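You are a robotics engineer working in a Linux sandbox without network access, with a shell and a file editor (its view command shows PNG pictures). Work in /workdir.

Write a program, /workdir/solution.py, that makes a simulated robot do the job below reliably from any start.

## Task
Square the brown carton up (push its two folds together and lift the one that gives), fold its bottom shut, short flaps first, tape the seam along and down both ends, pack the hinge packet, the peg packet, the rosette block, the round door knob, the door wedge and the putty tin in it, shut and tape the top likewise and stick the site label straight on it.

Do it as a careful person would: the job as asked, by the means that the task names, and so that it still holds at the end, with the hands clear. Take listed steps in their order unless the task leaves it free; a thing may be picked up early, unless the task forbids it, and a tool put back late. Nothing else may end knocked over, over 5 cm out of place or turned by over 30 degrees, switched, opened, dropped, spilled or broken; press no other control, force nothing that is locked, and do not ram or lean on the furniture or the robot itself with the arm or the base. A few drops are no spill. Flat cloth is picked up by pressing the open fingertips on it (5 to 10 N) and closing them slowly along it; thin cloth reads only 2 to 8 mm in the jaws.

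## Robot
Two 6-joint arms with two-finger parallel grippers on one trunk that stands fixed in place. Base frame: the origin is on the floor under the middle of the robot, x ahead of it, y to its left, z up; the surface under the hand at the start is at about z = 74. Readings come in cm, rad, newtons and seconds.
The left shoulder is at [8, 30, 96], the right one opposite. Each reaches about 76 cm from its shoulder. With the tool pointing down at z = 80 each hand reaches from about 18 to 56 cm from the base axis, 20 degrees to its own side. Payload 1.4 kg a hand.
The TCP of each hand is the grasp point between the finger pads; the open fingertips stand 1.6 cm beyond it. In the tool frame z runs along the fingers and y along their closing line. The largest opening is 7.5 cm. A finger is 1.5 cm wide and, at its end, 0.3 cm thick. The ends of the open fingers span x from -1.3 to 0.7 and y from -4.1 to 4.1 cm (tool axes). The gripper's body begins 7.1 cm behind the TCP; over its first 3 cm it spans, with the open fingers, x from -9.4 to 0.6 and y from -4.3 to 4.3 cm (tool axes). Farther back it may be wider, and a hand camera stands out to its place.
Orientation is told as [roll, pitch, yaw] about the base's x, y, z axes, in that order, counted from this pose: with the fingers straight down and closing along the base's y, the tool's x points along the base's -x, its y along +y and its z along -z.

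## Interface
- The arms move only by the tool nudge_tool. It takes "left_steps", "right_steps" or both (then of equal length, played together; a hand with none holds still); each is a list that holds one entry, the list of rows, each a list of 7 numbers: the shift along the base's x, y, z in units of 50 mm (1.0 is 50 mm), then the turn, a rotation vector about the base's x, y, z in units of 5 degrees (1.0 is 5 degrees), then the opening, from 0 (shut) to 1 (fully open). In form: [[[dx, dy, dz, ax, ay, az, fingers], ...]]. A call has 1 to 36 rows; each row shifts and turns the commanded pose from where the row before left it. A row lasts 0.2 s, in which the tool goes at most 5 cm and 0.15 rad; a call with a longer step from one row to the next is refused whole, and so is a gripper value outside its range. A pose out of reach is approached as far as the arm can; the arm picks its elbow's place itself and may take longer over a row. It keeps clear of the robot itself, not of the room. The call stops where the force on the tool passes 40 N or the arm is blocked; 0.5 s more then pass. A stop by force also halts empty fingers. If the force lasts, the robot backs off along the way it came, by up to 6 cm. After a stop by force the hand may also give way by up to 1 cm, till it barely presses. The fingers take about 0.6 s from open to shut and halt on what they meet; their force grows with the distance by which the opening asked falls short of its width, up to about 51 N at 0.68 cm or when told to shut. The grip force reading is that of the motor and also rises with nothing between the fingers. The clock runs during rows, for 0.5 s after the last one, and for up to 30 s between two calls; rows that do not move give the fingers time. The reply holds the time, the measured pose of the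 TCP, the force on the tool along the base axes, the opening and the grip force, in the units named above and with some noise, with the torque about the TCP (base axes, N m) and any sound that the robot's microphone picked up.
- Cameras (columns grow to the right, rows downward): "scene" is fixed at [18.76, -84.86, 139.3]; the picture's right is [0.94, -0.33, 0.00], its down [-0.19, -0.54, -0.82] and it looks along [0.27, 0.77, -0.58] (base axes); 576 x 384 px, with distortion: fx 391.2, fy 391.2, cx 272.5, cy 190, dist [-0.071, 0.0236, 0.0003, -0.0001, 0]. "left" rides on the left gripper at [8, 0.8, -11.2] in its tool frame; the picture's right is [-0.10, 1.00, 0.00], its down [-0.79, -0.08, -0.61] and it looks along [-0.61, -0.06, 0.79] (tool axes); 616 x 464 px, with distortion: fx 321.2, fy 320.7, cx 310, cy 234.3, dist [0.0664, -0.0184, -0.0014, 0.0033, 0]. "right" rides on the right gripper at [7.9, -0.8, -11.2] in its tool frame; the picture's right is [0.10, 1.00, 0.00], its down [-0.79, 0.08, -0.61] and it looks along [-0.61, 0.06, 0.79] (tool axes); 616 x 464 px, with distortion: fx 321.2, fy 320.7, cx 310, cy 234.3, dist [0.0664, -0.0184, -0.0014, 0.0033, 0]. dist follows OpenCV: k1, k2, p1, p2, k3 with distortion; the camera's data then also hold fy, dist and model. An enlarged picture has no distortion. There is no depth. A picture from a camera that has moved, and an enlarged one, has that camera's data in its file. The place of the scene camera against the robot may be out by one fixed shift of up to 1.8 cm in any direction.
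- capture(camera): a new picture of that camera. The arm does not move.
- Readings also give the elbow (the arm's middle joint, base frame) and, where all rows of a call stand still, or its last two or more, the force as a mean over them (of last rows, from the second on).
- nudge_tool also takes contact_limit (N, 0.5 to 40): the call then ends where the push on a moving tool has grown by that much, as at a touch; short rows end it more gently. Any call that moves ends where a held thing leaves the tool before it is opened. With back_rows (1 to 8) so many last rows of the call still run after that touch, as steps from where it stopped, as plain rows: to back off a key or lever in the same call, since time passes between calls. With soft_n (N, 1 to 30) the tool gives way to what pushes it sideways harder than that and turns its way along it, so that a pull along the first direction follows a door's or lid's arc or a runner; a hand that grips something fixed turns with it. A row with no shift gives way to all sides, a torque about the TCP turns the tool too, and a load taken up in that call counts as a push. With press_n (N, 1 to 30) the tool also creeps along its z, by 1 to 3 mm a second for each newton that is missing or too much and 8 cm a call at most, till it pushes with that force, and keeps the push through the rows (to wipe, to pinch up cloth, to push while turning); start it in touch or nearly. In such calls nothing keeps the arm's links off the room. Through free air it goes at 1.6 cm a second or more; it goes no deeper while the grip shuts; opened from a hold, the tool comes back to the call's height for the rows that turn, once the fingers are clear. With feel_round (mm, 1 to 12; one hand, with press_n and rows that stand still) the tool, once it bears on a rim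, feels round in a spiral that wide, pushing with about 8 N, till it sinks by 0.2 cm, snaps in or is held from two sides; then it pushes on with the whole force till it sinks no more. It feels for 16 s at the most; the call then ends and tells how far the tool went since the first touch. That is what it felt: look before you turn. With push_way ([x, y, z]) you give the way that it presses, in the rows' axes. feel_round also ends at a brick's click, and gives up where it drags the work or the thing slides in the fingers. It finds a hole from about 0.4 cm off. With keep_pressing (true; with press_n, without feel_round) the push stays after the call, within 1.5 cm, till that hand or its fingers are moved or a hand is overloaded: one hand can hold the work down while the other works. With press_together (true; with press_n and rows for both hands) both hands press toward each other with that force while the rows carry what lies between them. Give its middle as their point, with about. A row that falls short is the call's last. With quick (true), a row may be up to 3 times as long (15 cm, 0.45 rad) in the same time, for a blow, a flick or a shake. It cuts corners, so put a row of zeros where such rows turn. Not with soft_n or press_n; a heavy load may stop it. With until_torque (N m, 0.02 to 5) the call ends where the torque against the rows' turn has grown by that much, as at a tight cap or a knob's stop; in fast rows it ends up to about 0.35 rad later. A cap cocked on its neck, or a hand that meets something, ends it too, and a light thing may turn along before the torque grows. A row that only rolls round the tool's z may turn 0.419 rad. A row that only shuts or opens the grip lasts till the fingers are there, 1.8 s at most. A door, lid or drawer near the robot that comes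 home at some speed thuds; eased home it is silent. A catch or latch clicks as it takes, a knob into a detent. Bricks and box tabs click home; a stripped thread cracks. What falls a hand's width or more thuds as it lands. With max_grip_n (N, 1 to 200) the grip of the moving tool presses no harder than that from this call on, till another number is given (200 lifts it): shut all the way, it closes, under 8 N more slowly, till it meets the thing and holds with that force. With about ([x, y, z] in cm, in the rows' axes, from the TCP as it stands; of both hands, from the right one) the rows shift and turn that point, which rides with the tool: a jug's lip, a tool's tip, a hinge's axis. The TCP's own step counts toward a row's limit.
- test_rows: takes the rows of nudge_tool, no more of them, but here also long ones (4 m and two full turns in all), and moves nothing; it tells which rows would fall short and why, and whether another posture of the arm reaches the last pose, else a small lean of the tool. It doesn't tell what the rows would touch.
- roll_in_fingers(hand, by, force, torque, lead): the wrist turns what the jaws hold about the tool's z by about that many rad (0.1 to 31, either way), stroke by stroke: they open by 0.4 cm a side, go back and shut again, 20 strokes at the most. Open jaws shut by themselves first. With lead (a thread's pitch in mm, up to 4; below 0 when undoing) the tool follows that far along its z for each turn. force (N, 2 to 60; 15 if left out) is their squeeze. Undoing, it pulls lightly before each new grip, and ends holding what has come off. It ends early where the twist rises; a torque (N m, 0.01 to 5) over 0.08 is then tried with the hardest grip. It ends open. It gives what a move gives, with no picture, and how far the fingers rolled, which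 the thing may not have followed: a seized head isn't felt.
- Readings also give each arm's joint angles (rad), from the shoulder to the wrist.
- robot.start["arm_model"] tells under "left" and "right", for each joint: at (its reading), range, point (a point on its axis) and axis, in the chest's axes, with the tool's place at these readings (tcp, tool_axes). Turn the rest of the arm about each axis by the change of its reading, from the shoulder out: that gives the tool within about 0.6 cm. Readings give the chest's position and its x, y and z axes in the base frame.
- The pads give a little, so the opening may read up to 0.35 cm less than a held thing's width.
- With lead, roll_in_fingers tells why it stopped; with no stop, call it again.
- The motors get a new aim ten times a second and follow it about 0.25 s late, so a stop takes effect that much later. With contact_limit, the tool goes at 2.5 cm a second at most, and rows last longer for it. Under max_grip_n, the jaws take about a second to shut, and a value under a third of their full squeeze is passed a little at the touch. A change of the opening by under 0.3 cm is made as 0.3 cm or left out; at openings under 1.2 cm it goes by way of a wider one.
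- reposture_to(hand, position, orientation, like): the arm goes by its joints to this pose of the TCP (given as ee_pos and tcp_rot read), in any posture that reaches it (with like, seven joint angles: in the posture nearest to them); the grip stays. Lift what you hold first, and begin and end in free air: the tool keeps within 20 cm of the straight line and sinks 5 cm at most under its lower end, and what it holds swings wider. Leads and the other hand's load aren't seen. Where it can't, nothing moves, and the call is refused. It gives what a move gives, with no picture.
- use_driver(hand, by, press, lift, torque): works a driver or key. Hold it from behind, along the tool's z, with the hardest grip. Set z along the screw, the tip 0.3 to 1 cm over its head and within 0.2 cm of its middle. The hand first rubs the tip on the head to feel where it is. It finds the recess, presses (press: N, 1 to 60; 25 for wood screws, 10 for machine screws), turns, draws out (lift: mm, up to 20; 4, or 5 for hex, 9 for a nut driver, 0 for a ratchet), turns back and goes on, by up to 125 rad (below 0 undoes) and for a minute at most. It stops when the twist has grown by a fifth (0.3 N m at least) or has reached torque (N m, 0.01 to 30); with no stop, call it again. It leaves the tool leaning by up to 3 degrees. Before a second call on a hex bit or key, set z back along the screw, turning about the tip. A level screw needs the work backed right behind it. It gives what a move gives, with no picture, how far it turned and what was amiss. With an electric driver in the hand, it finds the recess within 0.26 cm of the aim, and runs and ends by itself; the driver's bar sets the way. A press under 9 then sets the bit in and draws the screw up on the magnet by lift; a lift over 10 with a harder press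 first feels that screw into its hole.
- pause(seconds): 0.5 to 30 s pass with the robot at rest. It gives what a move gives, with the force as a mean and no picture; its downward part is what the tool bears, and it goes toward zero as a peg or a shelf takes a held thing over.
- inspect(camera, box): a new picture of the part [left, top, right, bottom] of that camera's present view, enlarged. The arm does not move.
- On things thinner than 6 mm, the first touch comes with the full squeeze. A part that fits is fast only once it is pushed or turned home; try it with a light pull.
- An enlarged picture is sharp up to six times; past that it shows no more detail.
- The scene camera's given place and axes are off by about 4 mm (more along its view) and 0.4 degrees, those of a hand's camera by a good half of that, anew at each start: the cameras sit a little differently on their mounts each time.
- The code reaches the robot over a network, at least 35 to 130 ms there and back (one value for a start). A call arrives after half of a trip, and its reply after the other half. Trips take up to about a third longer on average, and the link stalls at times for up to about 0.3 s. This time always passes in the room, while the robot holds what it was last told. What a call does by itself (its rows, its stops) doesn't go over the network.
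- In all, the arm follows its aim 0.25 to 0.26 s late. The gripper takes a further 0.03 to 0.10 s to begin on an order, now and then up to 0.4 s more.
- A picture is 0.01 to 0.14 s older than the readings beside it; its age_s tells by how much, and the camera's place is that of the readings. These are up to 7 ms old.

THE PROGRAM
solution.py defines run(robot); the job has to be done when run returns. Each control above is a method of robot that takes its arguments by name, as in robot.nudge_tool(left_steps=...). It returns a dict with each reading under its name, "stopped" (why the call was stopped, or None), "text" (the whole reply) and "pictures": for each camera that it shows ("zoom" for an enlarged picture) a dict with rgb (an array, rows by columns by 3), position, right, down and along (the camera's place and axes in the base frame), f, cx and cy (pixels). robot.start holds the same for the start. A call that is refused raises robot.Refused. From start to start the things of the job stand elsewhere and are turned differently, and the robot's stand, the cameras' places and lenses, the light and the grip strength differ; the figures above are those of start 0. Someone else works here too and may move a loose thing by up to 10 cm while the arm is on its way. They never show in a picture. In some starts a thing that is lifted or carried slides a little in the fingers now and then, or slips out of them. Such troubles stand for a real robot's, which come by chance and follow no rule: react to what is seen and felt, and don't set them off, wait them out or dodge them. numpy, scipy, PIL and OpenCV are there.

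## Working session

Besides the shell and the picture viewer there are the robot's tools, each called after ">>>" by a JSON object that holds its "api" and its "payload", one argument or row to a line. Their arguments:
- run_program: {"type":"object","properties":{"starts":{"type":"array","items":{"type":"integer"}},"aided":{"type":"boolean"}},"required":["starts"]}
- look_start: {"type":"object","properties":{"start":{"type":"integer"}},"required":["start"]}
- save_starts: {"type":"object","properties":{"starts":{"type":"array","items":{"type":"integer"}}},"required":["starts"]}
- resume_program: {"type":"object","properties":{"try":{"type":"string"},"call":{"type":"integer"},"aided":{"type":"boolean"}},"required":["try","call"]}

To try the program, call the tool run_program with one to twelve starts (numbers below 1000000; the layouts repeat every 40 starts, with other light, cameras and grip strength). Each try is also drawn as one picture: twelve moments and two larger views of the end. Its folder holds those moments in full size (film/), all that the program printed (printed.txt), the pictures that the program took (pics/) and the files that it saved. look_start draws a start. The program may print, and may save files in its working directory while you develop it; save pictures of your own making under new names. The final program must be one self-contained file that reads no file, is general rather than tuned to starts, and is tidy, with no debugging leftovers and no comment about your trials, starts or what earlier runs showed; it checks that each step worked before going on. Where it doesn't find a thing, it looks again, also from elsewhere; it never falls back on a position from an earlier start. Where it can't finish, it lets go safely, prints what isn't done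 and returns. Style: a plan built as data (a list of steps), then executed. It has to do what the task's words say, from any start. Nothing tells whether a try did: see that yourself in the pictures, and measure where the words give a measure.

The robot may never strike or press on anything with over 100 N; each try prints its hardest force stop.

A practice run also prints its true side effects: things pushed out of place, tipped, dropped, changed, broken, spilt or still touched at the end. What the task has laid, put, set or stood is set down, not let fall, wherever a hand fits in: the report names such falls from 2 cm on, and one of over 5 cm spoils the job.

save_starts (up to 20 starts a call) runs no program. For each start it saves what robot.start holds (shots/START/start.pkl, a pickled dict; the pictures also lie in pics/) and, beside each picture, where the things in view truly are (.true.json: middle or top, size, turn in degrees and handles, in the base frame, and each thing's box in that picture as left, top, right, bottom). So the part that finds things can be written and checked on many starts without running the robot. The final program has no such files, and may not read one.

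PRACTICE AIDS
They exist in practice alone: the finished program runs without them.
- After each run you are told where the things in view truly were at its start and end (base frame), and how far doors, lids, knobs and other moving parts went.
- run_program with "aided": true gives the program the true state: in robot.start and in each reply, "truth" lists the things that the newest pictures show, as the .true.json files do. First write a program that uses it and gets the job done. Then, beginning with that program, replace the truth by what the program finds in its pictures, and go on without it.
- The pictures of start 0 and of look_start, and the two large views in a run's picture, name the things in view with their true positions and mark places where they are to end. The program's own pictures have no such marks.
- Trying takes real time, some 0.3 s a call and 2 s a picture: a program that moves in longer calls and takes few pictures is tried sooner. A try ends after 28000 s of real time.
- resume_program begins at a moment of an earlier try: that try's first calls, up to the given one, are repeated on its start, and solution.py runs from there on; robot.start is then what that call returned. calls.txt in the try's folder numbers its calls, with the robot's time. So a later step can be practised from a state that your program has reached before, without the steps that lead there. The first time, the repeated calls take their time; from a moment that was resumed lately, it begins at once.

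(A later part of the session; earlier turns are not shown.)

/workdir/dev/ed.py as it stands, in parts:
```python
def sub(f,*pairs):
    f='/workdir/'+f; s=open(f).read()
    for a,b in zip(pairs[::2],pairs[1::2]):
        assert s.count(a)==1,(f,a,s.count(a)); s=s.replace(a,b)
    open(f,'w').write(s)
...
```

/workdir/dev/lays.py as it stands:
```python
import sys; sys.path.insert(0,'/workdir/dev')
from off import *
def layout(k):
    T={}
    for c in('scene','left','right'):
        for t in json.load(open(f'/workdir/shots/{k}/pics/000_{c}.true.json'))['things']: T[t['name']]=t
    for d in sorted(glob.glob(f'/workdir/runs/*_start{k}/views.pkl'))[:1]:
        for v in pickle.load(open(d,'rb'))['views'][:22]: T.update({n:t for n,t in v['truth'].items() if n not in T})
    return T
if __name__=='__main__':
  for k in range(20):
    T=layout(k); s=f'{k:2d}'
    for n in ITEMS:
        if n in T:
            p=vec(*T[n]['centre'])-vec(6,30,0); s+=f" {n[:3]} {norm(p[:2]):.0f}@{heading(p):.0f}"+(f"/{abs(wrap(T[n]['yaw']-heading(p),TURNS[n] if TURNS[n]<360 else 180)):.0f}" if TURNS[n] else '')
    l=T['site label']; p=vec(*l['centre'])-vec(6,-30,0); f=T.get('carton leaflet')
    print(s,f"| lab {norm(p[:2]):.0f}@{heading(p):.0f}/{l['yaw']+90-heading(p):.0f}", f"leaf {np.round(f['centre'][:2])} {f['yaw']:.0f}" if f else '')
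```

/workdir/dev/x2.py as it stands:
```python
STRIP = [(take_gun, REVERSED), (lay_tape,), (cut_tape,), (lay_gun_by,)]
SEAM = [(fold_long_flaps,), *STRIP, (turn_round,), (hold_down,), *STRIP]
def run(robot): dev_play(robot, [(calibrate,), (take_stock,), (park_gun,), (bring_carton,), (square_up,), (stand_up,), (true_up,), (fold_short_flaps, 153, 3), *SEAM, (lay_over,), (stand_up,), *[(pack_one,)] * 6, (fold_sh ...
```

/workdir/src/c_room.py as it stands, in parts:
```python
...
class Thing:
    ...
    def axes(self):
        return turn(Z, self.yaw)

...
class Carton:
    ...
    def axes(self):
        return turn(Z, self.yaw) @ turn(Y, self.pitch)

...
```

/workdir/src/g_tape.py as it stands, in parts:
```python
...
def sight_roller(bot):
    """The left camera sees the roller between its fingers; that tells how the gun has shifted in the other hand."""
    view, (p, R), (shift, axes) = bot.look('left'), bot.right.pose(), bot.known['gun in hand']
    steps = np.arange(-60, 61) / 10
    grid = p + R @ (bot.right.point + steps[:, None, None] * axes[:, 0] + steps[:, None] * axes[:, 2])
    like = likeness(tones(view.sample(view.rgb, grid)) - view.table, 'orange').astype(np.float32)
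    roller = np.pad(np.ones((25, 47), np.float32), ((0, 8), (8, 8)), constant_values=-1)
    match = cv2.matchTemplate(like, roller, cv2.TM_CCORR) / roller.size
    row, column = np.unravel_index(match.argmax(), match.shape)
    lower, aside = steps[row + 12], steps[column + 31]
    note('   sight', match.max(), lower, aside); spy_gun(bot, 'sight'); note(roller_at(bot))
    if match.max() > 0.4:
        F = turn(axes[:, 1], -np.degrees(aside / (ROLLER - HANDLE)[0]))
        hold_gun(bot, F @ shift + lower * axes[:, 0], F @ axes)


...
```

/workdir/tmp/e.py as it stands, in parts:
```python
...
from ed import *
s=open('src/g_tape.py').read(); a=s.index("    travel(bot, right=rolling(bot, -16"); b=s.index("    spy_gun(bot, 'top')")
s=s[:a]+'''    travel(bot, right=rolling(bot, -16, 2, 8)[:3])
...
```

```bash
cd /workdir && cat dev/truth.py dev/l.sh dev/t.sh dev/b.sh dev/ed.py; sed -n 1,60p dev/off.py
```

```text
# ================================================================ DEV: truth stand-ins
def true_carton(P, like):
    return true_carton_(P.fresh, like) or true_carton_(P.truth, like)
def true_carton_(T, like):
    """Carton from the truth, labelled like the expected one."""
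    T = {tuple(n.split()[2:]): t for n, t in T.items() if n.startswith('brown carton') and 'inside' not in n}
    sk = [t['now'] if 'back' not in n else 180 - t['now'] for n, t in T.items() if n[-1:] == ('wall',)]
    skew = (np.mean(sk) if sk else like.skew + 90) - 90
    names = ('left', 'right', 'front', 'back')
    ang = lambda end: [T[(w, end, 'flap')]['now'] if (w, end, 'flap') in T else np.nan for w in names]
    c = Carton((0, 0), 0, 0, skew, np.nan_to_num(ang('bottom')), np.nan_to_num(ang('top')))
    own = c.own_panels().mean(1)
    keys = [('left', 'wall'), ('right', 'wall'), (), ('back', 'wall')] + [(w, e, 'flap') for e in ('bottom', 'top') for w in names]
    use = [i for i, k in enumerate(keys) if k in T]
    if len(use) < 3: return None
    A, B = own[use], np.array([T[keys[i]]['centre'] for i in use])
    C = Rotation.align_vectors(B - B.mean(0), A - A.mean(0))[0].as_matrix(); m = B.mean(0) - C @ A.mean(0)
    best = None
    for F, order in ((np.eye(3), [0, 1, 2, 3]), (np.diag([-1., -1, 1]), [1, 0, 3, 2]), (np.diag([-1., 1, -1]), [0, 1, 3, 2]), (np.diag([1., -1, -1]), [1, 0, 2, 3])):
        fit = np.trace(like.axes.T @ C @ F)
        if best is None or fit > best[0]: best = (fit, F, order)
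    _, F, order = best; C = C @ F; flip = F[2, 2] < 0
    up, lo = [np.array(ang(e))[order] for e in (('top', 'bottom') if flip else ('bottom', 'top'))]
    out = Carton(m, heading(C[:, 1]) - 90, like.pitch, -skew if flip else skew, np.where(np.isnan(up), like.upper, up), np.where(np.isnan(lo), like.lower, lo))
    out.yaw = wrap(out.yaw)
    return out, m[2] - out.centre[2], np.degrees(norm(rotvec(out.axes.T @ C)))
def tell(c, dz=0, tilt=0):
    return f'xy={c.place[:2].round(1)} yaw={c.yaw:.0f} skew={c.skew:.0f} up={c.upper.round().astype(int)} lo={c.lower.round().astype(int)}' + (f' DZ={dz:.1f} TILT={tilt:.0f}' if abs(dz) > .3 or tilt > 2.5 else '')
def spy(bot, tag, hands=()):
    if DRY: return
    r = true_carton(bot.robot, bot.things['carton']) if bot.robot.truth else None
    note(f'   <{tag}> t={bot.robot.t:.0f}', tell(to_robot(bot, r[0]), *r[1:]) if r else '', 'op', bot.left.opening, bot.right.opening)
    if hands: show(bot, tag, hands)
ALIAS = {'gun': 'blue tape gun', 'feeder': 'site label'}
def true_thing(T, name):
    t = T.get(ALIAS.get(name, name))
    if not t: return None
    p = vec(*t['centre'])
    if name == 'feeder': return Thing(SIZES[name], p + turn(Z, t['yaw'] + 90) @ X, t['yaw'] + 90, name=name)
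    return Thing(SIZES[name], p, t['yaw'], t['foot_top_z'][0], name=name)
def to_robot(bot, t):
    tf = bot.known.get('tf', NONE); F = turn(Z, tf[2])
    if isinstance(t, Carton): return t.but(place=F @ t.place + vec(*tf[:2], 0), yaw=t.yaw + tf[2])
    return Thing(t.size, F @ t.centre + vec(*tf[:2], 0), t.yaw + tf[2], t.foot, t.name)
def seen(bot, name, thing, merit, views=()):
    for v in views: v.expect, v.found, v.name = bot.things[name], thing, name
    s, P = '', bot.robot
    if name == 'carton':
        r = true_carton(P, thing) if P.truth else None
        if not r and 'brown carton' in P.truth and not views:
            c = P.truth['brown carton']; r = Carton(vec(*c['centre']) + 8.5 * turn(Z, c['yaw']) @ X, c['yaw'] + 90, -90, -88), 0, 0
        if r and 'tf' not in bot.known:
            d = wrap(thing.yaw - r[0].yaw); bot.known['tf'] = np.r_[(thing.place - turn(Z, d) @ r[0].place)[:2], d]; note('tf', bot.known['tf'], 'edges', np.round(bot.known['edges']))
        if r:
            t = to_robot(bot, r[0]); s = f' | err {(thing.place - t.place)[:2].round(1)} {wrap(thing.yaw - t.yaw):.0f} sk {thing.skew - t.skew:.0f} fl {(thing.upper - t.upper).round().astype(int)} lo {t.lower.round().astype(int)}' + (f' DZ={r[1]:.1f} TILT={r[2]:.0f}' if abs(r[1]) > .3 or r[2] > 2.5 else '')
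        return note(f'   seen {tell(thing).split(" lo=")[0]} m={merit:.2f}{getattr(merit, "parts", "")}{s}')
    t = true_thing(P.truth, name)
    if t:
        t = to_robot(bot, t); e = thing.centre - t.centre; a = wrap(thing.yaw - t.yaw, TURNS.get(name, 360) or 1e-3); s = f' | err {e[:2].round(1)} {a:.0f}'
        if not views and norm(e) < 1 and abs(a) < 5 and merit > 0.03: return
    elif not views and merit > 0.03: return
    note(f'   seen {name} {thing.centre[:2].round(1)} {thing.yaw:.0f} m={merit:.2f}{getattr(merit, "parts", "")}{s}')
def spy_gun(bot, tag):
    if DRY or 'blue tape gun' not in bot.robot.truth: return
    g = bot.robot.truth['blue tape gun']; tf = bot.known['tf']; M = lambda p: turn(Z, tf[2]) @ vec(*p) + vec(*tf[:2], 0); c = M(g['centre']); fresh = '' if 'blue tape gun' in bot.robot.fresh else 'STALE'
    if 'gun' in bot.things: return note(f'   <{tag}>', fresh, 'off', (c - bot.things['gun'].centre).round(1), 'yaw', wrap(g['yaw'] + tf[2] - bot.things['gun'].yaw), 'tilt', g['tilt'])
    p, R = bot.right.pose(); shift, axes = bot.known['gun in hand']; G = R @ axes; o = p + R @ shift
    d = M(g['handles'][0]) - c; r = np.cross(unit(G @ vec(-9.3, -1.74, 0)), unit(d)); true = c + spin(r) @ G @ ROLLER
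    t = true_carton(bot.robot, bot.things['carton']); box = to_robot(bot, t[0]); top = level(box.centre, bot.things['carton'].centre[2]) + (WALL + CARD) * Z
    note(f'   <{tag}> t={bot.robot.t:.0f}', fresh, 'centre err', (G.T @ (c - o)).round(1), 'rot', np.degrees(G.T @ r).round(), *(('roller', (box.axes.T @ (true - top)).round(1), 'P', bot.right.felt().round(), tell(to_robot(bot, t[0]), *t[1:])) if G[2, 0] < -.7 else ()))
def spy_item(bot, name, tag, want):
    P = bot.robot
    if DRY or name not in P.truth: return
    t = to_robot(bot, true_thing(P.truth, name)); F = want.axes if TURNS[name] else np.eye(3)
    note(f'   <{tag}> t={P.t:.0f}', name[:5], '' if name in P.fresh else 'STALE', 'err', ((t.centre - want.centre) @ np.eye(3))[:2].round(1), 'dz', t.foot - want.foot, 'yaw', round(wrap(t.yaw - want.yaw, TURNS[name] or 1e-3)), 'tilt', P.truth[name].get('tilt'), 'op', bot.left.opening)
#!/bin/bash
# dev/l.sh [run number] [from pattern] : logs of the last run
cd /workdir/runs; n=${1:-$(ls | tail -1 | cut -c1-3)}; for d in ${n}_*; do echo "#### $d"; if [ -n "$2" ]; then sed -n "/$2/,\$p" $d/log.txt; else cat $d/log.txt; fi | grep -v '^   !! t=[0-9]* heard: rip || *$' | cut -c1-${W:-230}; done
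#!/bin/bash
# compact tape log
cd /workdir/runs; n=${1:-$(ls | tail -1 | cut -c1-3)}; for d in ${n}_start${2:-*}; do echo "#### $d"; sed -n '/take_gun/,$p' $d/log.txt | grep -v "seen gun\|<swivel\|<taken\|<over\|<laid\|<cut\|== .*take_gun" | sed 's/ skew=.*//; s/t=.*roller/r/; s/ P \[.*//; s/   !! t=[0-9]* heard://; s/ || $//' | cut -c1-130 | awk '/^\[ ?-?[0-9]/{printf " read %s",$0; next}/^ (rip|snap)/{printf "%s",$0; next}{printf "\n%s",$0}' | tr -s ' '; done
#!/bin/bash
cd /workdir; cat src/*.py dev/aid.py dev/truth.py "$@" > solution.py; python3 -m py_compile solution.py
def sub(f,*pairs):
    f='/workdir/'+f; s=open(f).read()
    for a,b in zip(pairs[::2],pairs[1::2]):
        assert s.count(a)==1,(f,a,s.count(a)); s=s.replace(a,b)
    open(f,'w').write(s)
def redo(f,name,text):
    """replace a top-level def"""
    import re
    f='/workdir/'+f; s=open(f).read(); m=re.search(r'^(def|class) '+name+r'\b.*?(?=^\S|\Z)',s,re.S|re.M); assert m,name
    tail=s[m.end():]; open(f,'w').write(s[:m.start()]+text.strip('\n')+('\n\n\n' if tail else '\n')+tail)
"""offline: from off import *  -> all of src + views(run)"""
import sys,glob,pickle,os,json,time,numpy as np
np.set_printoptions(precision=2,suppress=True,linewidth=170,legacy='1.25')
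exec(''.join(open(f).read() for f in sorted(glob.glob('/workdir/src/*.py'))))
def note(*a): print(*a)
import types
SOL = sys.modules['sol'] = types.ModuleType('sol')
for _c in (Thing, Carton): _c.__module__ = 'sol'; setattr(SOL, _c.__name__, _c)
def views(run,pick=lambda v:True):
    d=f'/workdir/runs/{run}'; D=pickle.load(open(d+'/views.pkl','rb'))
    if not os.path.exists(d+'/sums.pkl'): pickle.dump({int(cv2.imread(f).sum()):f for f in glob.glob(d+'/pics/*.png')},open(d+'/sums.pkl','wb'))
    S=pickle.load(open(d+'/sums.pkl','rb')); out=[]
    for w in D['views']:
        v=View.__new__(View); v.__dict__.update(w)
        if not pick(v) or v.sum not in S: continue
        v.file=S[v.sum]; v.rgb=cv2.imread(v.file)[...,::-1].copy(); v.free=np.full(v.rgb.shape[:2],255,np.uint8)
        v.maps={}
        if v.camera in HANDS: cv2.fillPoly(v.free,[FINGER_OUTLINE],0)
        if hasattr(v,'table'): v.hide_arms()
        out.append(v)
    return out,D
def mont(ims,cols,width,f='/workdir/tmp/m.png'):
    ims=[cv2.resize(i if i.ndim==3 else cv2.cvtColor(i,cv2.COLOR_GRAY2RGB),(width,int(width*ims[0].shape[0]/ims[0].shape[1])),interpolation=cv2.INTER_AREA) for i in ims]; ims+=[ims[0]*0]*(-len(ims)%cols)
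    cv2.imwrite(f,np.vstack([np.hstack(ims[i:i+cols]) for i in range(0,len(ims),cols)])[...,::-1])
def recal(run):
    """survey views of a run, calibrated afresh (cached)"""
    V,D=views(run); f=f'/workdir/runs/{run}/cal.pkl'; V=V[:22]
    if not os.path.exists(f):
        for v in V: v.eye,v.axes=v.given
        found,_=adjust(V[1:]); V[0].correct(None,found['scene'][1]); pickle.dump((found,[(v.eye,v.axes) for v in V]),open(f,'wb'))
    found,P=pickle.load(open(f,'rb'))
    for v,p in zip(V,P): v.eye,v.axes=p; v.arms={h:(q+found[h][0],o) for h,(q,o) in v.arms.items()}
    return V,D
def poly(im,v,P,col=(0,255,0),k=1,closed=True):
    P=np.array(P); Q=np.vstack([np.linspace(a,b,12) for a,b in zip(P,np.roll(P,-1,0))][:None if closed else -1]); px=v.project(Q)*k+(k-1)/2
    for a,b in zip(px,px[1:]):
        if np.isfinite(a+b).all() and abs(a).max()<1e4: cv2.line(im,tuple((a*16).astype(int)),tuple((b*16).astype(int)),col,1,cv2.LINE_AA,4)
def drawblock(im,v,t,col=(0,255,0),k=1):
    C=lambda z:[t.centre+t.axes@(t.size/2*vec(a,b,z)) for a,b in((1,1),(1,-1),(-1,-1),(-1,1))]
    poly(im,v,C(1),col,k); poly(im,v,C(-1),col,k)
    for a,b in zip(C(1),C(-1)): poly(im,v,[a,b],col,k,False)
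def snap(run,name,nth=0):
    S=[s for s in pickle.load(open(f'/workdir/runs/{run}/state.pkl','rb')).values() if s['name']==name][nth]
    b=Bot.__new__(Bot); b.arm={h:Arm.__new__(Arm) for h in HANDS}
    for h in HANDS: b.arm[h].__dict__.update(S['arms'][h])
    b.left,b.right=b.arm['left'],b.arm['right']; b.things,b.known=S['things'],S['known']; return b

def draw(v,things,col=(0,255,0),im=None):
    im=(v.rgb*np.where(v.free>0,1,.6)[...,None]).astype(np.uint8) if im is None else im
    for t in things:
        pr=Probe(t); w,_,o=pr.weights(t,v,[]); P=v.project(pr.points(t)[:len(w)])
        for p,oo in zip(P[w>0],o[w>0]): cv2.circle(im,tuple((p*16).astype(int)),16,col if oo else (255,0,255),-1,cv2.LINE_AA,4)
    return im
```

```bash
cd /workdir && dev/b.sh dev/x2.py && cat dev/dry.py | head -60 && python3 dev/lays.py | head -45
```

```text
"""dry run: python3 dev/dry.py exp.py layouts... -> reach margins and gaps per step"""
import sys,glob,pickle,json,os,numpy as np
os.makedirs('/workdir/tmp/dry',exist_ok=True); exp=os.path.abspath(sys.argv[1]); os.chdir('/workdir/tmp/dry')
W=[]
def DRY(b,hand,p,R=None,opening=None):
    if hand is None:
        if W:
            m=min(W,key=lambda w:w[0]); g=min(W,key=lambda w:w[1]); c=min(W,key=lambda w:w[2][0]); out=[]
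            if m[0]<.04: out.append(f'margin {m[0]:.2f} {m[3][0]} {m[4].round()} q={np.degrees(m[5]).round()} L{m[6]}')
            if g[1]<0.5: out.append(f'arms {g[1]:.1f} L{g[6]}')
            if c[2][0]<0.7: out.append(f'{c[2][1]} {c[2][0]:.1f} {c[3][0]} {c[4].round()} L{c[6]}')
            if out: print(f'  {K} {p}:',' | '.join(out))
        W.clear(); return
    q,mg=joints(hand,p,R); B=body(hand,q,7.5*opening); AT[hand]=B; o='left' if hand=='right' else 'right'
    H=np.vstack([B,moved(b.arm[hand].held,p,R)]); f=sys._getframe()
    while f.f_code.co_name in('DRY','solve','move','go','both'): f=f.f_back
    cl=[(room(B[:-3],[PLATFORM]),'platform')]+[(room(H,[t.block()]),n) for n,t in b.things.items() if n!='carton' and not (n==b.known.get('target'))]
    W.append((mg,gap(B,AT[o]) if o in AT else 9,min(cl),hand,p,q,f'{f.f_code.co_name}:{f.f_lineno-f.f_code.co_firstlineno}'+(f'<{f.f_back.f_code.co_name}' if f.f_code.co_name=='travel' else '')))
AT={}
exec(''.join(open(f).read() for f in sorted(glob.glob('/workdir/src/*.py'))+['/workdir/dev/aid.py','/workdir/dev/truth.py',exp]))
class Fake:
    Refused=Exception
    def __init__(s,k):
        s.start=pickle.load(open(f'/workdir/shots/{k}/start.pkl','rb')); s.r={k:v for k,v in s.start.items() if k!='pictures'}; s.r.update(text='',stopped=None); T={}
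        for c in('scene','left','right'):
            for t in json.load(open(f'/workdir/shots/{k}/pics/000_{c}.true.json'))['things']: T[t['name']]=t
        for d in sorted(glob.glob(f'/workdir/runs/*_start{k}/views.pkl'))[:1]:
            for v in pickle.load(open(d,'rb'))['views'][:22]: T.update({n:t for n,t in v['truth'].items() if n not in T})
        if 'label feeder' not in T:
            l=T['site label']; T['label feeder']=dict(l,name='label feeder',centre=vec(*l['centre'])+2.6*turn(Z,l['yaw']+90)@X)
        if 'blue tape gun' not in T: T['blue tape gun']=dict(name='blue tape gun',centre=[T['brown carton']['centre'][0]+3,T['brown carton']['centre'][1]-39,76.9],yaw=0,foot_top_z=[74])
        s.start['truth']=list(T.values()); s.pose={h:read_pose(s.r,h) for h in HANDS}
    def nudge_tool(s,**k):
        for h in HANDS:
            for row in k.get(h+'_steps',[[]])[0]:
                p,R=s.pose[h]; s.pose[h]=(p+5*vec(*row[:3]),spin(np.radians(5*vec(*row[3:6])))@R); s.r[h+'_opening']=max(row[6]*7.5,.27)
            s.r[h+'_ee_pos']=s.pose[h][0]; s.r[h+'_tcp_rot']=Rotation.from_matrix(s.pose[h][1]@DOWN).as_euler('xyz')
        s.r['t']+=.5+.2*max(len(k.get(h+'_steps',[[]])[0]) for h in HANDS); return dict(s.r)
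    def pause(s,seconds): s.r['t']+=seconds; return dict(s.r)
def calibrate(b): to_posture(b,REST)
def require(c,m):
    if not c and any(w in m for w in ('free way','no room','reach')): print('  ',K,'REQ',m,sys._getframe(1).f_lineno,sys._getframe(3).f_code.co_name,sys._getframe(3).f_lineno)
def refit(*a): return True
def take_stock(bot):
    T=bot.robot.truth; c=T['brown carton']
    bot.things['carton']=Carton(vec(*c['centre'])+8.5*turn(Z,c['yaw'])@X,c['yaw']+90,-90,-88)
    for n in SIZES:
        t=true_thing(T,n)
        if t: bot.things[n]=t
    e=[25,36,35,23,23.5,24,28.5,18,31,35,25,29,21,24,23.5,24,29,21,21,23][K]; r={5:-51,2:-53,7:-50,9:-50}.get(K,-58)
    bot.known['edges']=(e,r,r+124); bot.known['work place']=vec(np.clip(e+9,39,45),0,TABLE)
DevBot.look=lambda *a,**k:None
Arm.pose=lambda s:getattr(s,'aim',None) or chain(s.hand,s.angles())[:2]
Bot.settle=lambda *a:None
for K in (map(int,sys.argv[2:]) if sys.argv[2:] else range(20)):
    AT.clear(); W.clear(); f=Fake(K); run(f)
print('t',round(f.r['t']))
 0 hin 29@-4/5 peg 29@22/43 ros 59@-17/6 rou 41@1 doo 54@-7/81 put 58@5 | lab 41@-29/29 
 1 hin 50@6/12 peg 36@-1/13 ros 53@-4/23 rou 65@-2 doo 61@9/33 put 46@26 | lab 49@-22/1 
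 2 hin 47@8/82 peg 44@35/71 ros 39@24/14 rou 56@8 doo 55@27/11 put 68@16 | lab 46@-6/6 
 3 hin 29@6/55 peg 34@28/63 ros 62@-24/38 rou 43@13 doo 48@21/13 put 58@12 | lab 30@-28/13 leaf [79.  8.] -95
 4 hin 27@-6/4 peg 51@18/81 ros 41@21/17 rou 58@10 doo 28@27/69 put 58@-17 | lab 39@-23/23 
 5 hin 53@31/1 peg 31@35/46 ros 44@45/17 rou 38@26 doo 48@20/38 put 62@10 | lab 35@-2/-1 
 6 hin 41@8/72 peg 63@20/42 ros 61@-14/44 rou 43@25 doo 51@1/17 put 54@12 | lab 45@-19/43 
 7 hin 46@14/9 peg 29@43/53 ros 51@1/13 rou 58@25 doo 39@55/89 put 34@24 | lab 31@0/0 
 8 hin 41@29/35 peg 62@13/16 ros 65@-9/16 rou 34@-3 doo 51@-7/2 put 47@7 | lab 46@-24/32 
 9 hin 36@17/45 peg 70@14/89 ros 52@24/2 rou 48@35 doo 60@8/18 put 64@24 | lab 57@-2/-5 Traceback (most recent call last):
  File "/workdir/dev/lays.py", line 16, in <module>
    l=T['site label']; p=vec(*l['centre'])-vec(6,-30,0); f=T.get('carton leaflet')
      ~^^^^^^^^^^^^^^
KeyError: 'site label'
```

View /workdir/start0/pics/000_scene.png

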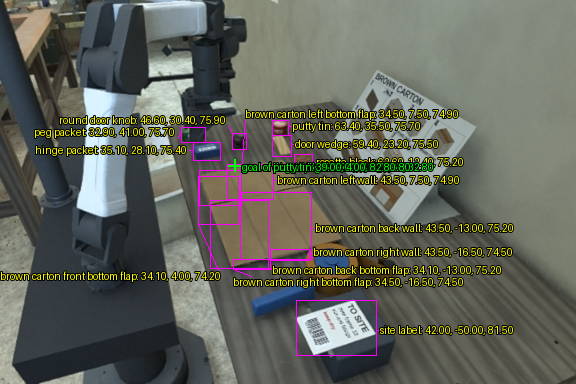

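>>> {"api": "run_program", "payload": {
  "starts": [0,2,3],
  "aided": true
}}

```text
start 0: the program ran to its end; ended at 292 s after 145 calls; force stops 0; side effects: site carton back bottom is still touched; site carton front bottom is still touched; site tape gun is still touched; picture: runs/086_start0/film.png
truly, at the start (base frame, cm): brown carton middle [43.5, 4.0, 74.2], turned -90.0 degrees; hinge packet middle [35.1, 28.1, 75.4], turned -179.0 degrees; brown carton inside top [39.0, 4.0, 82.8], turned -90.0 degrees; peg packet middle [32.9, 41.0, 75.7], turned -21.0 degrees; rosette block middle [62.6, 12.4, 75.2], turned -23.0 degrees; round door knob middle [46.6, 30.4, 75.9], turned 103.0 degrees; door wedge middle [59.4, 23.2, 75.5], turned -88.0 degrees; putty tin middle [63.4, 35.5, 75.7], turned -34.0 degrees; site label middle [42.0, -50.0, 81.5], turned -90.0 degrees; brown carton back bottom flap middle [34.1, -13.0, 75.2], turned to 0.0 degrees (shut 90.0, open 0.0); brown carton front bottom flap middle [34.1, 4.0, 74.2], turned to 0.0 degrees (shut 90.0, open 0.0); brown carton left bottom flap middle [34.5, 7.5, 74.9], turned to 0.0 degrees (shut 90.0, open 0.0); brown carton right bottom flap middle [34.5, -16.5, 74.5], turned to -0.0 degrees (shut 90.0, open 0.0); brown carton back wall middle [43.5, -13.0, 75.2], turned to 178.0 degrees (shut 90.0, open 0.0); brown carton left wall middle [43.5, 7.5, 74.9], turned to 2.0 degrees (shut 90.0, open 0.0); brown carton right wall middle [43.5, -16.5, 74.5], turned to 2.0 degrees (shut 90.0, open 0.0)
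truly, at the end (base frame, cm): brown carton middle [31.2, -6.2, 87.6], turned -89.0 degrees; hinge packet middle [35.1, 28.1, 75.4], turned -179.0 degrees; brown carton inside top [39.8, -6.0, 92.1], turned -89.0 degrees; peg packet middle [32.9, 41.0, 75.7], turned -21.0 degrees; rosette block middle [64.1, 12.8, 75.2], turned -13.0 degrees; site label middle [42.0, -50.0, 81.5], turned -90.0 degrees; brown carton left bottom flap middle [39.5, 1.7, 91.9], turned to 95.7 degrees (shut 90.0, open 0.0); brown carton left wall middle [39.6, 5.9, 87.6], turned to 88.1 degrees (shut 90.0, open 0.0); blue tape gun middle [39.5, -29.1, 109.7], turned 78.0 degrees; brown carton back bottom flap middle [44.2, -6.4, 92.8], turned to 88.9 degrees (shut 90.0, open 0.0); brown carton front bottom flap middle [35.5, -6.1, 92.7], turned to 90.5 degrees (shut 90.0, open 0.0); brown carton back wall middle [48.5, -6.3, 87.6], turned to 91.8 degrees (shut 90.0, open 0.0); brown carton right bottom flap middle [40.1, -14.1, 91.9], turned to 95.5 degrees (shut 90.0, open 0.0); brown carton back top flap middle [48.6, -6.3, 78.3], turned to -0.4 degrees (shut 90.0, open 0.0); brown carton front top flap middle [31.3, -6.2, 78.3], turned to 2.5 degrees (shut 90.0, open 0.0); brown carton right wall middle [40.1, -18.4, 87.6], turned to 88.2 degrees (shut 90.0, open 0.0)
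truly, parts that move: brown carton back bottom flap turns from 90 (shut) to 0 (open) degrees: 0 at the start, -1.3 to 88.9 on the way, 88.9 at the end; brown carton front bottom flap turns from 90 (shut) to 0 (open) degrees: 0 at the start, -0.1 to 90.5 on the way, 90.5 at the end; brown carton left bottom flap turns from 90 (shut) to 0 (open) degrees: 0 at the start, 0 to 164 on the way, 95.7 at the end; brown carton right bottom flap turns from 90 (shut) to 0 (open) degrees: -0 at the start, -0.6 to 164.5 on the way, 95.5 at the end; brown carton back wall turns from 90 (shut) to 0 (open) degrees: 178 at the start, 45 to 178 on the way, 91.8 at the end; brown carton left wall turns from 90 (shut) to 0 (open) degrees: 2 at the start, 2 to 129.5 on the way, 88.1 at the end; brown carton right wall turns from 90 (shut) to 0 (open) degrees: 2 at the start, 2 to 135 on the way, 88.2 at the end; brown carton back top flap turns from 90 (shut) to 0 (open) degrees: 0 at the start, -0.4 to 0 on the way, -0.4 at the end

start 2: the program ran to its end; ended at 300 s after 150 calls; force stops 0; side effects: site carton back bottom is still touched; site carton front bottom is still touched; site tape gun is still touched; picture: runs/086_start2/film.png
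truly, at the start (base frame, cm): brown carton middle [53.5, 19.0, 74.2], turned -90.0 degrees; hinge packet middle [52.1, 36.5, 75.4], turned 106.0 degrees; brown carton inside top [49.0, 19.0, 82.8], turned -90.0 degrees; peg packet middle [42.1, 55.2, 75.7], turned -74.0 degrees; rosette block middle [42.2, 45.8, 75.2], turned -142.0 degrees; round door knob middle [61.7, 38.0, 75.9], turned 159.0 degrees; door wedge middle [55.3, 54.9, 75.5], turned -142.0 degrees; putty tin middle [71.7, 48.9, 75.7], turned 26.0 degrees; site label middle [52.0, -35.0, 81.5], turned -90.0 degrees; brown carton back bottom flap middle [44.1, 2.0, 75.2], turned to 0.0 degrees (shut 90.0, open 0.0); brown carton right bottom flap middle [44.5, -1.5, 74.5], turned to -0.0 degrees (shut 90.0, open 0.0); brown carton left bottom flap middle [44.5, 22.5, 74.9], turned to 0.0 degrees (shut 90.0, open 0.0); brown carton front bottom flap middle [44.1, 19.0, 74.2], turned to 0.0 degrees (shut 90.0, open 0.0); brown carton back wall middle [53.5, 2.0, 75.2], turned to 178.0 degrees (shut 90.0, open 0.0); brown carton left wall middle [53.5, 22.5, 74.9], turned to 2.0 degrees (shut 90.0, open 0.0); brown carton back top flap middle [62.9, 2.0, 75.2], turned to 0.0 degrees (shut 90.0, open 0.0)
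truly, at the end (base frame, cm): brown carton middle [32.8, -4.8, 87.2], turned -93.0 degrees; hinge packet middle [52.1, 36.5, 75.4], turned 106.0 degrees; brown carton inside top [41.3, -5.3, 91.9], turned -93.0 degrees; peg packet middle [42.1, 55.2, 75.7], turned -74.0 degrees; rosette block middle [42.2, 45.8, 75.2], turned -142.0 degrees; round door knob middle [61.7, 38.0, 75.9], turned 159.0 degrees; door wedge middle [55.3, 54.9, 75.5], turned -142.0 degrees; putty tin middle [71.7, 48.9, 75.7], turned 26.0 degrees; brown carton left bottom flap middle [41.6, 2.4, 91.7], turned to 95.4 degrees (shut 90.0, open 0.0); brown carton left wall middle [42.1, 6.7, 87.4], turned to 88.3 degrees (shut 90.0, open 0.0); blue tape gun middle [38.9, -28.3, 110.6], turned 75.0 degrees; brown carton back bottom flap middle [45.7, -6.0, 92.6], turned to 90.4 degrees (shut 90.0, open 0.0); brown carton front bottom flap middle [37.0, -5.0, 92.4], turned to 90.5 degrees (shut 90.0, open 0.0); brown carton back wall middle [50.1, -6.2, 87.6], turned to 91.7 degrees (shut 90.0, open 0.0); brown carton left top flap middle [42.3, 6.6, 78.4], turned to -0.1 degrees (shut 90.0, open 0.0); brown carton right bottom flap middle [41.0, -13.4, 91.7], turned to 95.6 degrees (shut 90.0, open 0.0)
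truly, parts that move: brown carton back bottom flap turns from 90 (shut) to 0 (open) degrees: 0 at the start, -3.2 to 90.4 on the way, 90.4 at the end; brown carton right bottom flap turns from 90 (shut) to 0 (open) degrees: -0 at the start, -1.6 to 164.5 on the way, 95.6 at the end; brown carton left bottom flap turns from 90 (shut) to 0 (open) degrees: 0 at the start, 0 to 163.8 on the way, 95.4 at the end; brown carton front bottom flap turns from 90 (shut) to 0 (open) degrees: 0 at the start, -0.3 to 90.5 on the way, 90.5 at the end; brown carton back wall turns from 90 (shut) to 0 (open) degrees: 178 at the start, 45 to 178 on the way, 91.7 at the end; brown carton left wall turns from 90 (shut) to 0 (open) degrees: 2 at the start, 2 to 130.5 on the way, 88.3 at the end; brown carton back top flap turns from 90 (shut) to 0 (open) degrees: 0 at the start, 0 to 0 on the way, 0 at the end; brown carton left top flap turns from 90 (shut) to 0 (open) degrees: 0 at the start, -1.4 to 0.3 on the way, -0.1 at the end

start 3: the program ran to its end; ended at 176 s after 91 calls; force stops 0; side effects: none; picture: runs/086_start3/film.png
truly, at the start (base frame, cm): brown carton middle [43.7, 10.9, 74.2], turned -99.0 degrees; hinge packet middle [35.0, 32.9, 75.4], turned -49.0 degrees; brown carton inside top [39.3, 11.5, 82.8], turned -99.0 degrees; peg packet middle [36.1, 46.1, 75.7], turned -89.0 degrees; rosette block middle [62.4, 5.4, 75.2], turned 104.0 degrees; round door knob middle [47.7, 39.6, 75.9], turned -5.0 degrees; door wedge middle [51.0, 47.3, 75.5], turned -172.0 degrees; putty tin middle [62.9, 42.1, 75.7], turned -56.0 degrees; site label middle [32.2, -43.7, 81.5], turned -105.0 degrees; brown carton back bottom flap middle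 [31.9, -4.5, 75.2], turned to 0.0 degrees (shut 90.0, open 0.0); brown carton back wall middle [41.2, -5.9, 75.2], turned to 178.0 degrees (shut 90.0, open 0.0); brown carton front bottom flap middle [34.4, 12.3, 74.2], turned to 0.0 degrees (shut 90.0, open 0.0); brown carton left bottom flap middle [35.4, 15.7, 74.9], turned to 0.0 degrees (shut 90.0, open 0.0); brown carton left wall middle [44.3, 14.3, 74.9], turned to 2.0 degrees (shut 90.0, open 0.0); brown carton back top flap middle [50.4, -7.3, 75.2], turned to 0.0 degrees (shut 90.0, open 0.0); brown carton front top flap middle [53.0, 9.4, 74.2], turned to 0.0 degrees (shut 90.0, open 0.0)
truly, at the end (base frame, cm): brown carton middle [48.6, 11.3, 74.2], turned -96.0 degrees; hinge packet middle [35.0, 32.9, 75.4], turned -49.0 degrees; peg packet middle [36.1, 46.1, 75.7], turned -89.0 degrees; rosette block middle [64.5, 4.7, 75.2], turned 85.0 degrees; round door knob middle [47.7, 39.6, 75.9], turned -5.0 degrees; door wedge middle [51.0, 47.3, 75.5], turned -172.0 degrees; putty tin middle [62.9, 42.1, 75.7], turned -56.0 degrees; site label middle [32.2, -43.7, 81.5], turned -105.0 degrees; brown carton back bottom flap middle [38.1, 1.2, 87.3], turned to 0.7 degrees (shut 90.0, open 0.0); brown carton back wall middle [47.4, 0.2, 87.3], turned to 131.4 degrees (shut 90.0, open 0.0); brown carton left bottom flap middle [40.4, 18.8, 80.9], turned to 0.3 degrees (shut 90.0, open 0.0); brown carton left wall middle [49.3, 17.8, 80.9], turned to 48.6 degrees (shut 90.0, open 0.0); brown carton right bottom flap middle [37.7, -5.4, 80.6], turned to -0.1 degrees (shut 90.0, open 0.0); brown carton back top flap middle [56.7, -0.9, 87.3], turned to 0.0 degrees (shut 90.0, open 0.0); brown carton front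 bottom flap middle [39.3, 12.3, 74.2], turned to 0.2 degrees (shut 90.0, open 0.0); brown carton right wall middle [46.7, -6.3, 80.6], turned to 48.6 degrees (shut 90.0, open 0.0)
truly, parts that move: brown carton back bottom flap turns from 90 (shut) to 0 (open) degrees: 0 at the start, -1 to 0.8 on the way, 0.7 at the end; brown carton back wall turns from 90 (shut) to 0 (open) degrees: 178 at the start, 45 to 178 on the way, 131.4 at the end; brown carton front bottom flap turns from 90 (shut) to 0 (open) degrees: 0 at the start, -0.1 to 0.3 on the way, 0.2 at the end; brown carton left bottom flap turns from 90 (shut) to 0 (open) degrees: 0 at the start, 0 to 0.3 on the way, 0.3 at the end; brown carton left wall turns from 90 (shut) to 0 (open) degrees: 2 at the start, 2 to 69.7 on the way, 48.6 at the end; brown carton back top flap turns from 90 (shut) to 0 (open) degrees: 0 at the start, 0 to 0 on the way, 0 at the end; brown carton front top flap turns from 90 (shut) to 0 (open) degrees: 0 at the start, 0 to 0 on the way, 0 at the end; brown carton left top flap turns from 90 (shut) to 0 (open) degrees: 0 at the start, 0 to 0 on the way, 0 at the end
```

```bash
cd /workdir && W=200 dev/l.sh | grep -E "^####|FAILED|^== .*(lay_gun_by|lay_over|return)|tape (left|right)|sight [0-9-]" | cut -c1-200
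```

```text
#### 086_start0
FAILED in 10 lay_tape t=292 ValueError('matmul: Input operand 1 has a mismatch in its core dimension 0, with gufunc signature (n?,k),(k,m?)->(n?,m?) (size 121 is different from 3)') t recent call last
#### 086_start2
FAILED in 10 lay_tape t=299 ValueError('matmul: Input operand 1 has a mismatch in its core dimension 0, with gufunc signature (n?,k),(k,m?)->(n?,m?) (size 121 is different from 3)') t recent call last
#### 086_start3
FAILED in 5 stand_up t=175 Trouble('a flap is not in the fingers')  | require:29 < pinch:1274 < stand_up:1301
```

```bash
cd /workdir && python3 - <<'E'
import sys; sys.path.insert(0,'dev')
from ed import *
sub('src/g_tape.py',"grid = p + R @ (bot.right.point + steps[:, None, None] * axes[:, 0] + steps[:, None] * axes[:, 2])","grid = p + (bot.right.point + steps[:, None, None] * axes[:, 0] + steps[:, None] * axes[:, 2]) @ R.T")
E
cut -c1-220 runs/086_start3/log.txt; grep -h "^==" runs/086_start[02]/log.txt
```

```text
== 0 calibrate t=53.5 call=35 cpu=10
tf [ 0.17 -0.71  1.77] edges [ 26. -58.  66.]
   seen xy=[42.5  3.1] yaw=-7 skew=-88 up=[0 0 0 0] m=0.32[  0.67   0.96 548.78] | err [0. 0.] 0 sk 0 fl [0 0 0 0] lo [0 0 0 0]
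== 1 take_stock t=53.5 call=35 cpu=22
park 4.6 [ 49.69 -52.89  76.9 ] 34
   seen gun [ 58.8 -24. ] 5 m=0.18[ 0.38  0.81 49.26] | err [-0.1 -0.1] 1
   seen gun [ 58.3 -24.4] 4 m=0.18[ 0.38  0.78 39.26] | err [-0.6 -0.5] 1
   <taken> t=89  centre err [ 0.6  0.3 -0. ] rot [-0.  1.  0.]
   <over> t=96  centre err [ 1.   0.1 -0.3] rot [-0.  1. -0.]
   <laid>  off [1.6 0.  0. ] yaw 0.77 tilt 0
== 2 park_gun t=100.4 call=51 cpu=3
   seen xy=[42.8  2.9] yaw=-8 skew=-88 up=[0 0 0 0] m=0.33[ 0.72  0.97 55.78] | err [ 0.2 -0.2] -1 sk 0 fl [0 0 0 0] lo [0 0 0 0]
[low] t=111 l p=[27.4  5.4 75.7] dp=[-0.3  0.5 -0.2] dR=[1. 1. 0.] P=[-0.1 -0.5  1.7] op=0.0 q=[ 57  34 117  25  96 -40] lag=[ 0 -1  0  1  0 -1]
[far] t=114 l p=[31.   4.5 76. ] dp=[-0.1  0.1  0. ] dR=[ 0.  0. -0.] P=[ 0.5 -0.2 -0.4] op=0.0 q=[ 53  37 109  28  96 -44] lag=[ 0  1 -1 -2  1 -1]
   <far> t=114 xy=[44.7  2.9] yaw=-6 skew=-88 up=[0 0 0 0] lo=[0 0 0 0] op 0.0 5.28
   seen xy=[44.7  2.9] yaw=-6 skew=-88 up=[0 0 0 0] m=0.31[  0.57   0.96 248.24] | err [-0.1  0. ] 0 sk 0 fl [0 0 0 0] lo [0 0 0 0]
== 3 bring_carton t=119.2 call=61 cpu=4
   seen xy=[44.6  2.5] yaw=-8 skew=-88 up=[0 0 0 0] m=0.30[  0.55   0.94 131.55] | err [-0.2 -0.4] -1 sk 0 fl [0 0 0 0] lo [0 0 0 0]
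ledge -0.29 0.58
pressed 0.27
leaned 0.2
   <40> t=147 xy=[45.4  4.8] yaw=-6 skew=-57 up=[0 0 0 0] lo=[0 0 0 0] op 0.0 5.01
   <90> t=150 xy=[46.1 12.1] yaw=-5 skew=-1 up=[0 0 0 0] lo=[0 0 0 0] op 0.0 4.98
   <139> t=153 xy=[46.6 18.2] yaw=-5 skew=45 up=[0 0 0 0] lo=[0 0 0 0] op 0.0 4.95
   seen xy=[46.1  8.9] yaw=-6 skew=-21 up=[ 1  0 -1 -1] m=0.22[  0.46   0.83 232.38] | err [ 0.1 -0.4] -1 sk -0 fl [1 0 0 0] lo [0 0 0 0]
== 4 square_up t=162.8 call=84 cpu=6
   <at> t=171 xy=[47.9  6.5] yaw=-5 skew=-41 up=[0 0 0 1] lo=[0 0 0 0] op 5.28 7.47
   <lifted> t=174 xy=[48.   6.5] yaw=-5 skew=-41 up=[0 0 0 1] lo=[0 0 0 0] op 3.39 7.47
FAILED in 5 stand_up t=175 Trouble('a flap is not in the fingers')  | require:29 < pinch:1274 < stand_up:1301
[fail] t=175 l p=[ 37.   11.  101.8] dp=[0.1 0.1 0.5] dR=[-0. -1.  0.] P=[ 1.8 -1.7 -1. ] op=0.0 q=[ 22 -25 147  -8  54 -80] lag=[ 0 -1 -1  1 -1 -1]
[fail] t=175 r p=[ 31.6 -10.6 107.1] dp=[ 0.1 -0.1  0.7] dR=[ 1. -1.  0.] P=[ 0.4  0.8 -1.5] op=7.47 q=[ 34  -7  93  62  79 -18] lag=[ 1 -1 -1  1  1  0]
== 0 calibrate t=52.8 call=35 cpu=9
== 1 take_stock t=52.8 call=35 cpu=23
== 2 park_gun t=99.8 call=51 cpu=3
== 3 bring_carton t=117.2 call=60 cpu=4
== 4 square_up t=162.3 call=83 cpu=5
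== 5 stand_up t=188.5 call=95 cpu=3
== 6 true_up t=214.3 call=107 cpu=3
== 7 fold_short_flaps t=233.4 call=114 cpu=3
== 8 fold_long_flaps t=264.2 call=129 cpu=2
== 9 take_gun t=284.5 call=140 cpu=2
== 0 calibrate t=56.4 call=35 cpu=13
== 1 take_stock t=56.4 call=35 cpu=20
== 2 park_gun t=103.9 call=51 cpu=3
== 3 bring_carton t=121.4 call=62 cpu=4
== 4 square_up t=164.0 call=85 cpu=5
== 5 stand_up t=191.6 call=97 cpu=5
== 6 true_up t=216.5 call=109 cpu=3
== 7 fold_short_flaps t=235.5 call=116 cpu=3
== 8 fold_long_flaps t=265.3 call=131 cpu=2
== 9 take_gun t=291.9 call=145 cpu=3
```

View /workdir/runs/086_start3/film.png

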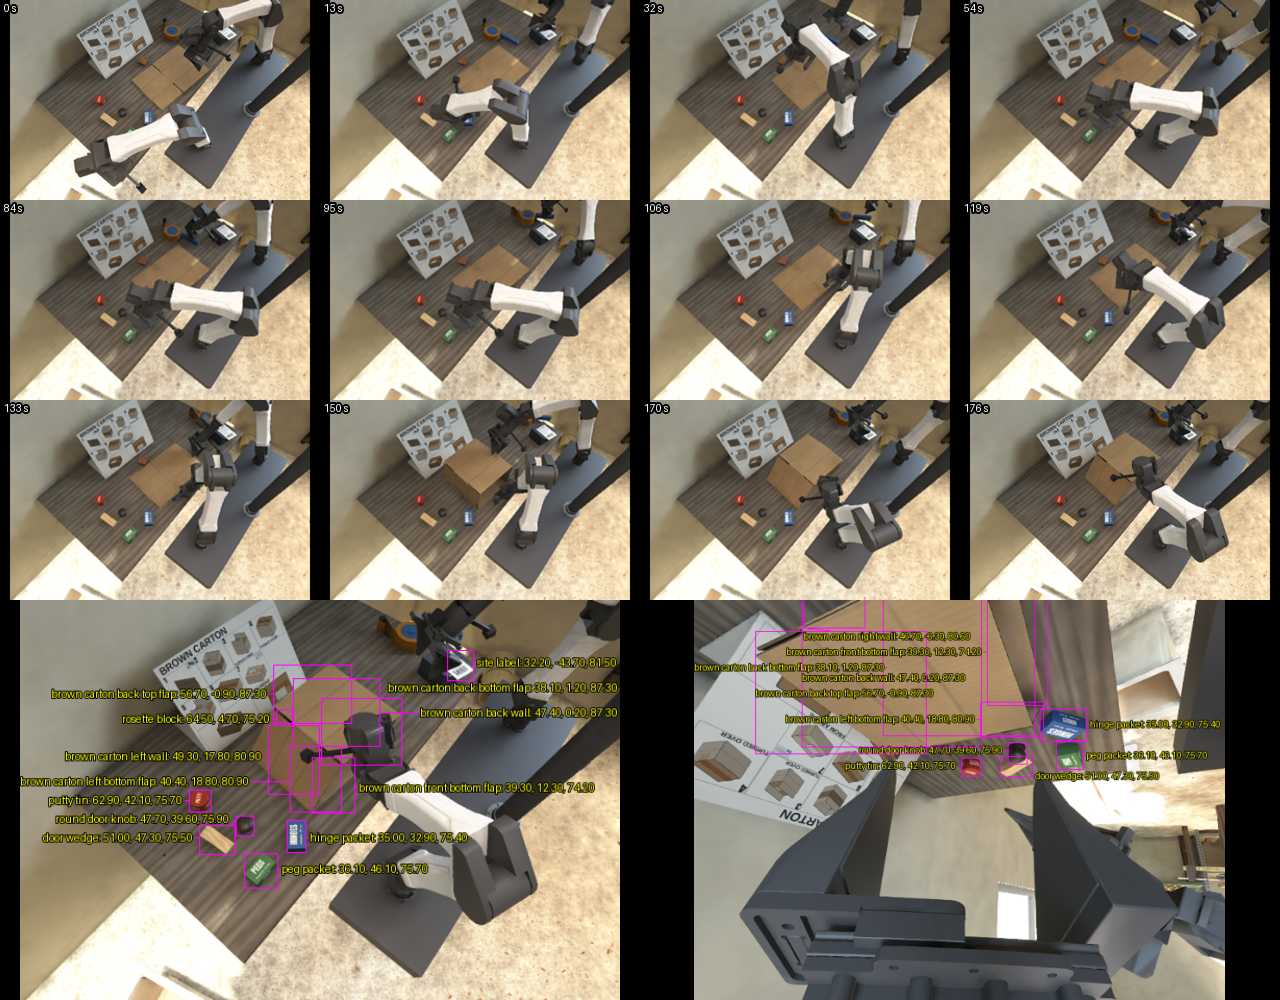

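```bash
cd /workdir && for d in runs/07[4-9]* runs/08*; do if grep -q "== 4 square_up" $d/log.txt 2>/dev/null; then echo "$d $(grep -B3 -A3 '== 4 square_up' $d/log.txt | grep -E '<139>|seen|<at>|<lifted>' | sed 's/up=.*//; s/t=[0-9]* //' | tr -s ' ' | tr '\n' '|')"; fi; done; ls runs/086_start3/pics | tail -8; tail -22 runs/086_start3/calls.txt | cut -c1-150
```

```text
runs/074_start1  <139> xy=[51.2 13.7] yaw=7 skew=45 | seen xy=[52.3 5.6] yaw=7 skew=-15 | <at> xy=[52.3 5.6] yaw=7 skew=-15 | <lifted> xy=[51.2 5.4] yaw=7 skew=-15 |
runs/076_start0  <139> xy=[44.7 11.5] yaw=2 skew=45 | seen xy=[44.8 3.1] yaw=2 skew=-17 | <at> xy=[44.9 3.1] yaw=2 skew=-16 | <lifted> xy=[43.6 3.1] yaw=2 skew=-16 |
runs/076_start1  <139> xy=[50.5 15.6] yaw=10 skew=45 | seen xy=[52. 7.4] yaw=10 skew=-17 | <at> xy=[52. 7.4] yaw=10 skew=-16 | <lifted> xy=[50.6 7.3] yaw=10 skew=-16 |
runs/086_start0  <139> xy=[45.2 11.2] yaw=2 skew=45 | seen xy=[45.6 3. ] yaw=2 skew=-17 | <at> xy=[45.5 2.9] yaw=2 skew=-16 | <lifted> xy=[44.2 3. ] yaw=2 skew=-16 |
runs/086_start2  <139> xy=[52.5 20.9] yaw=1 skew=45 | seen xy=[52.3 12.6] yaw=1 skew=-17 | <at> xy=[52.8 12.6] yaw=1 skew=-16 | <lifted> xy=[51.7 12.6] yaw=2 skew=-16 |
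runs/086_start3  <139> xy=[46.6 18.2] yaw=-5 skew=45 | seen xy=[46.1 8.9] yaw=-6 skew=-21 | <at> xy=[47.9 6.5] yaw=-5 skew=-41 | <lifted> xy=[48. 6.5] yaw=-5 skew=-41 |
081_right.json
081_right.png
104_left.json
104_left.png
105_right.json
105_right.png
111_scene.json
111_scene.png
70 133.3 s nudge_tool
71 134.5 s nudge_tool
72 135.5 s nudge_tool
73 136.5 s nudge_tool
74 137.8 s nudge_tool
75 138.8 s nudge_tool
76 139.8 s nudge_tool
77 141.2 s nudge_tool
78 142.7 s nudge_tool
79 146.7 s nudge_tool
80 149.5 s nudge_tool
81 152.7 s nudge_tool
82 156.5 s nudge_tool
83 158.7 s nudge_tool
84 162.8 s nudge_tool
85 162.8 s capture
86 162.9 s capture
87 169.9 s nudge_tool
88 171.0 s nudge_tool
89 174.0 s nudge_tool
90 175.4 s nudge_tool
91 175.5 s capture
```

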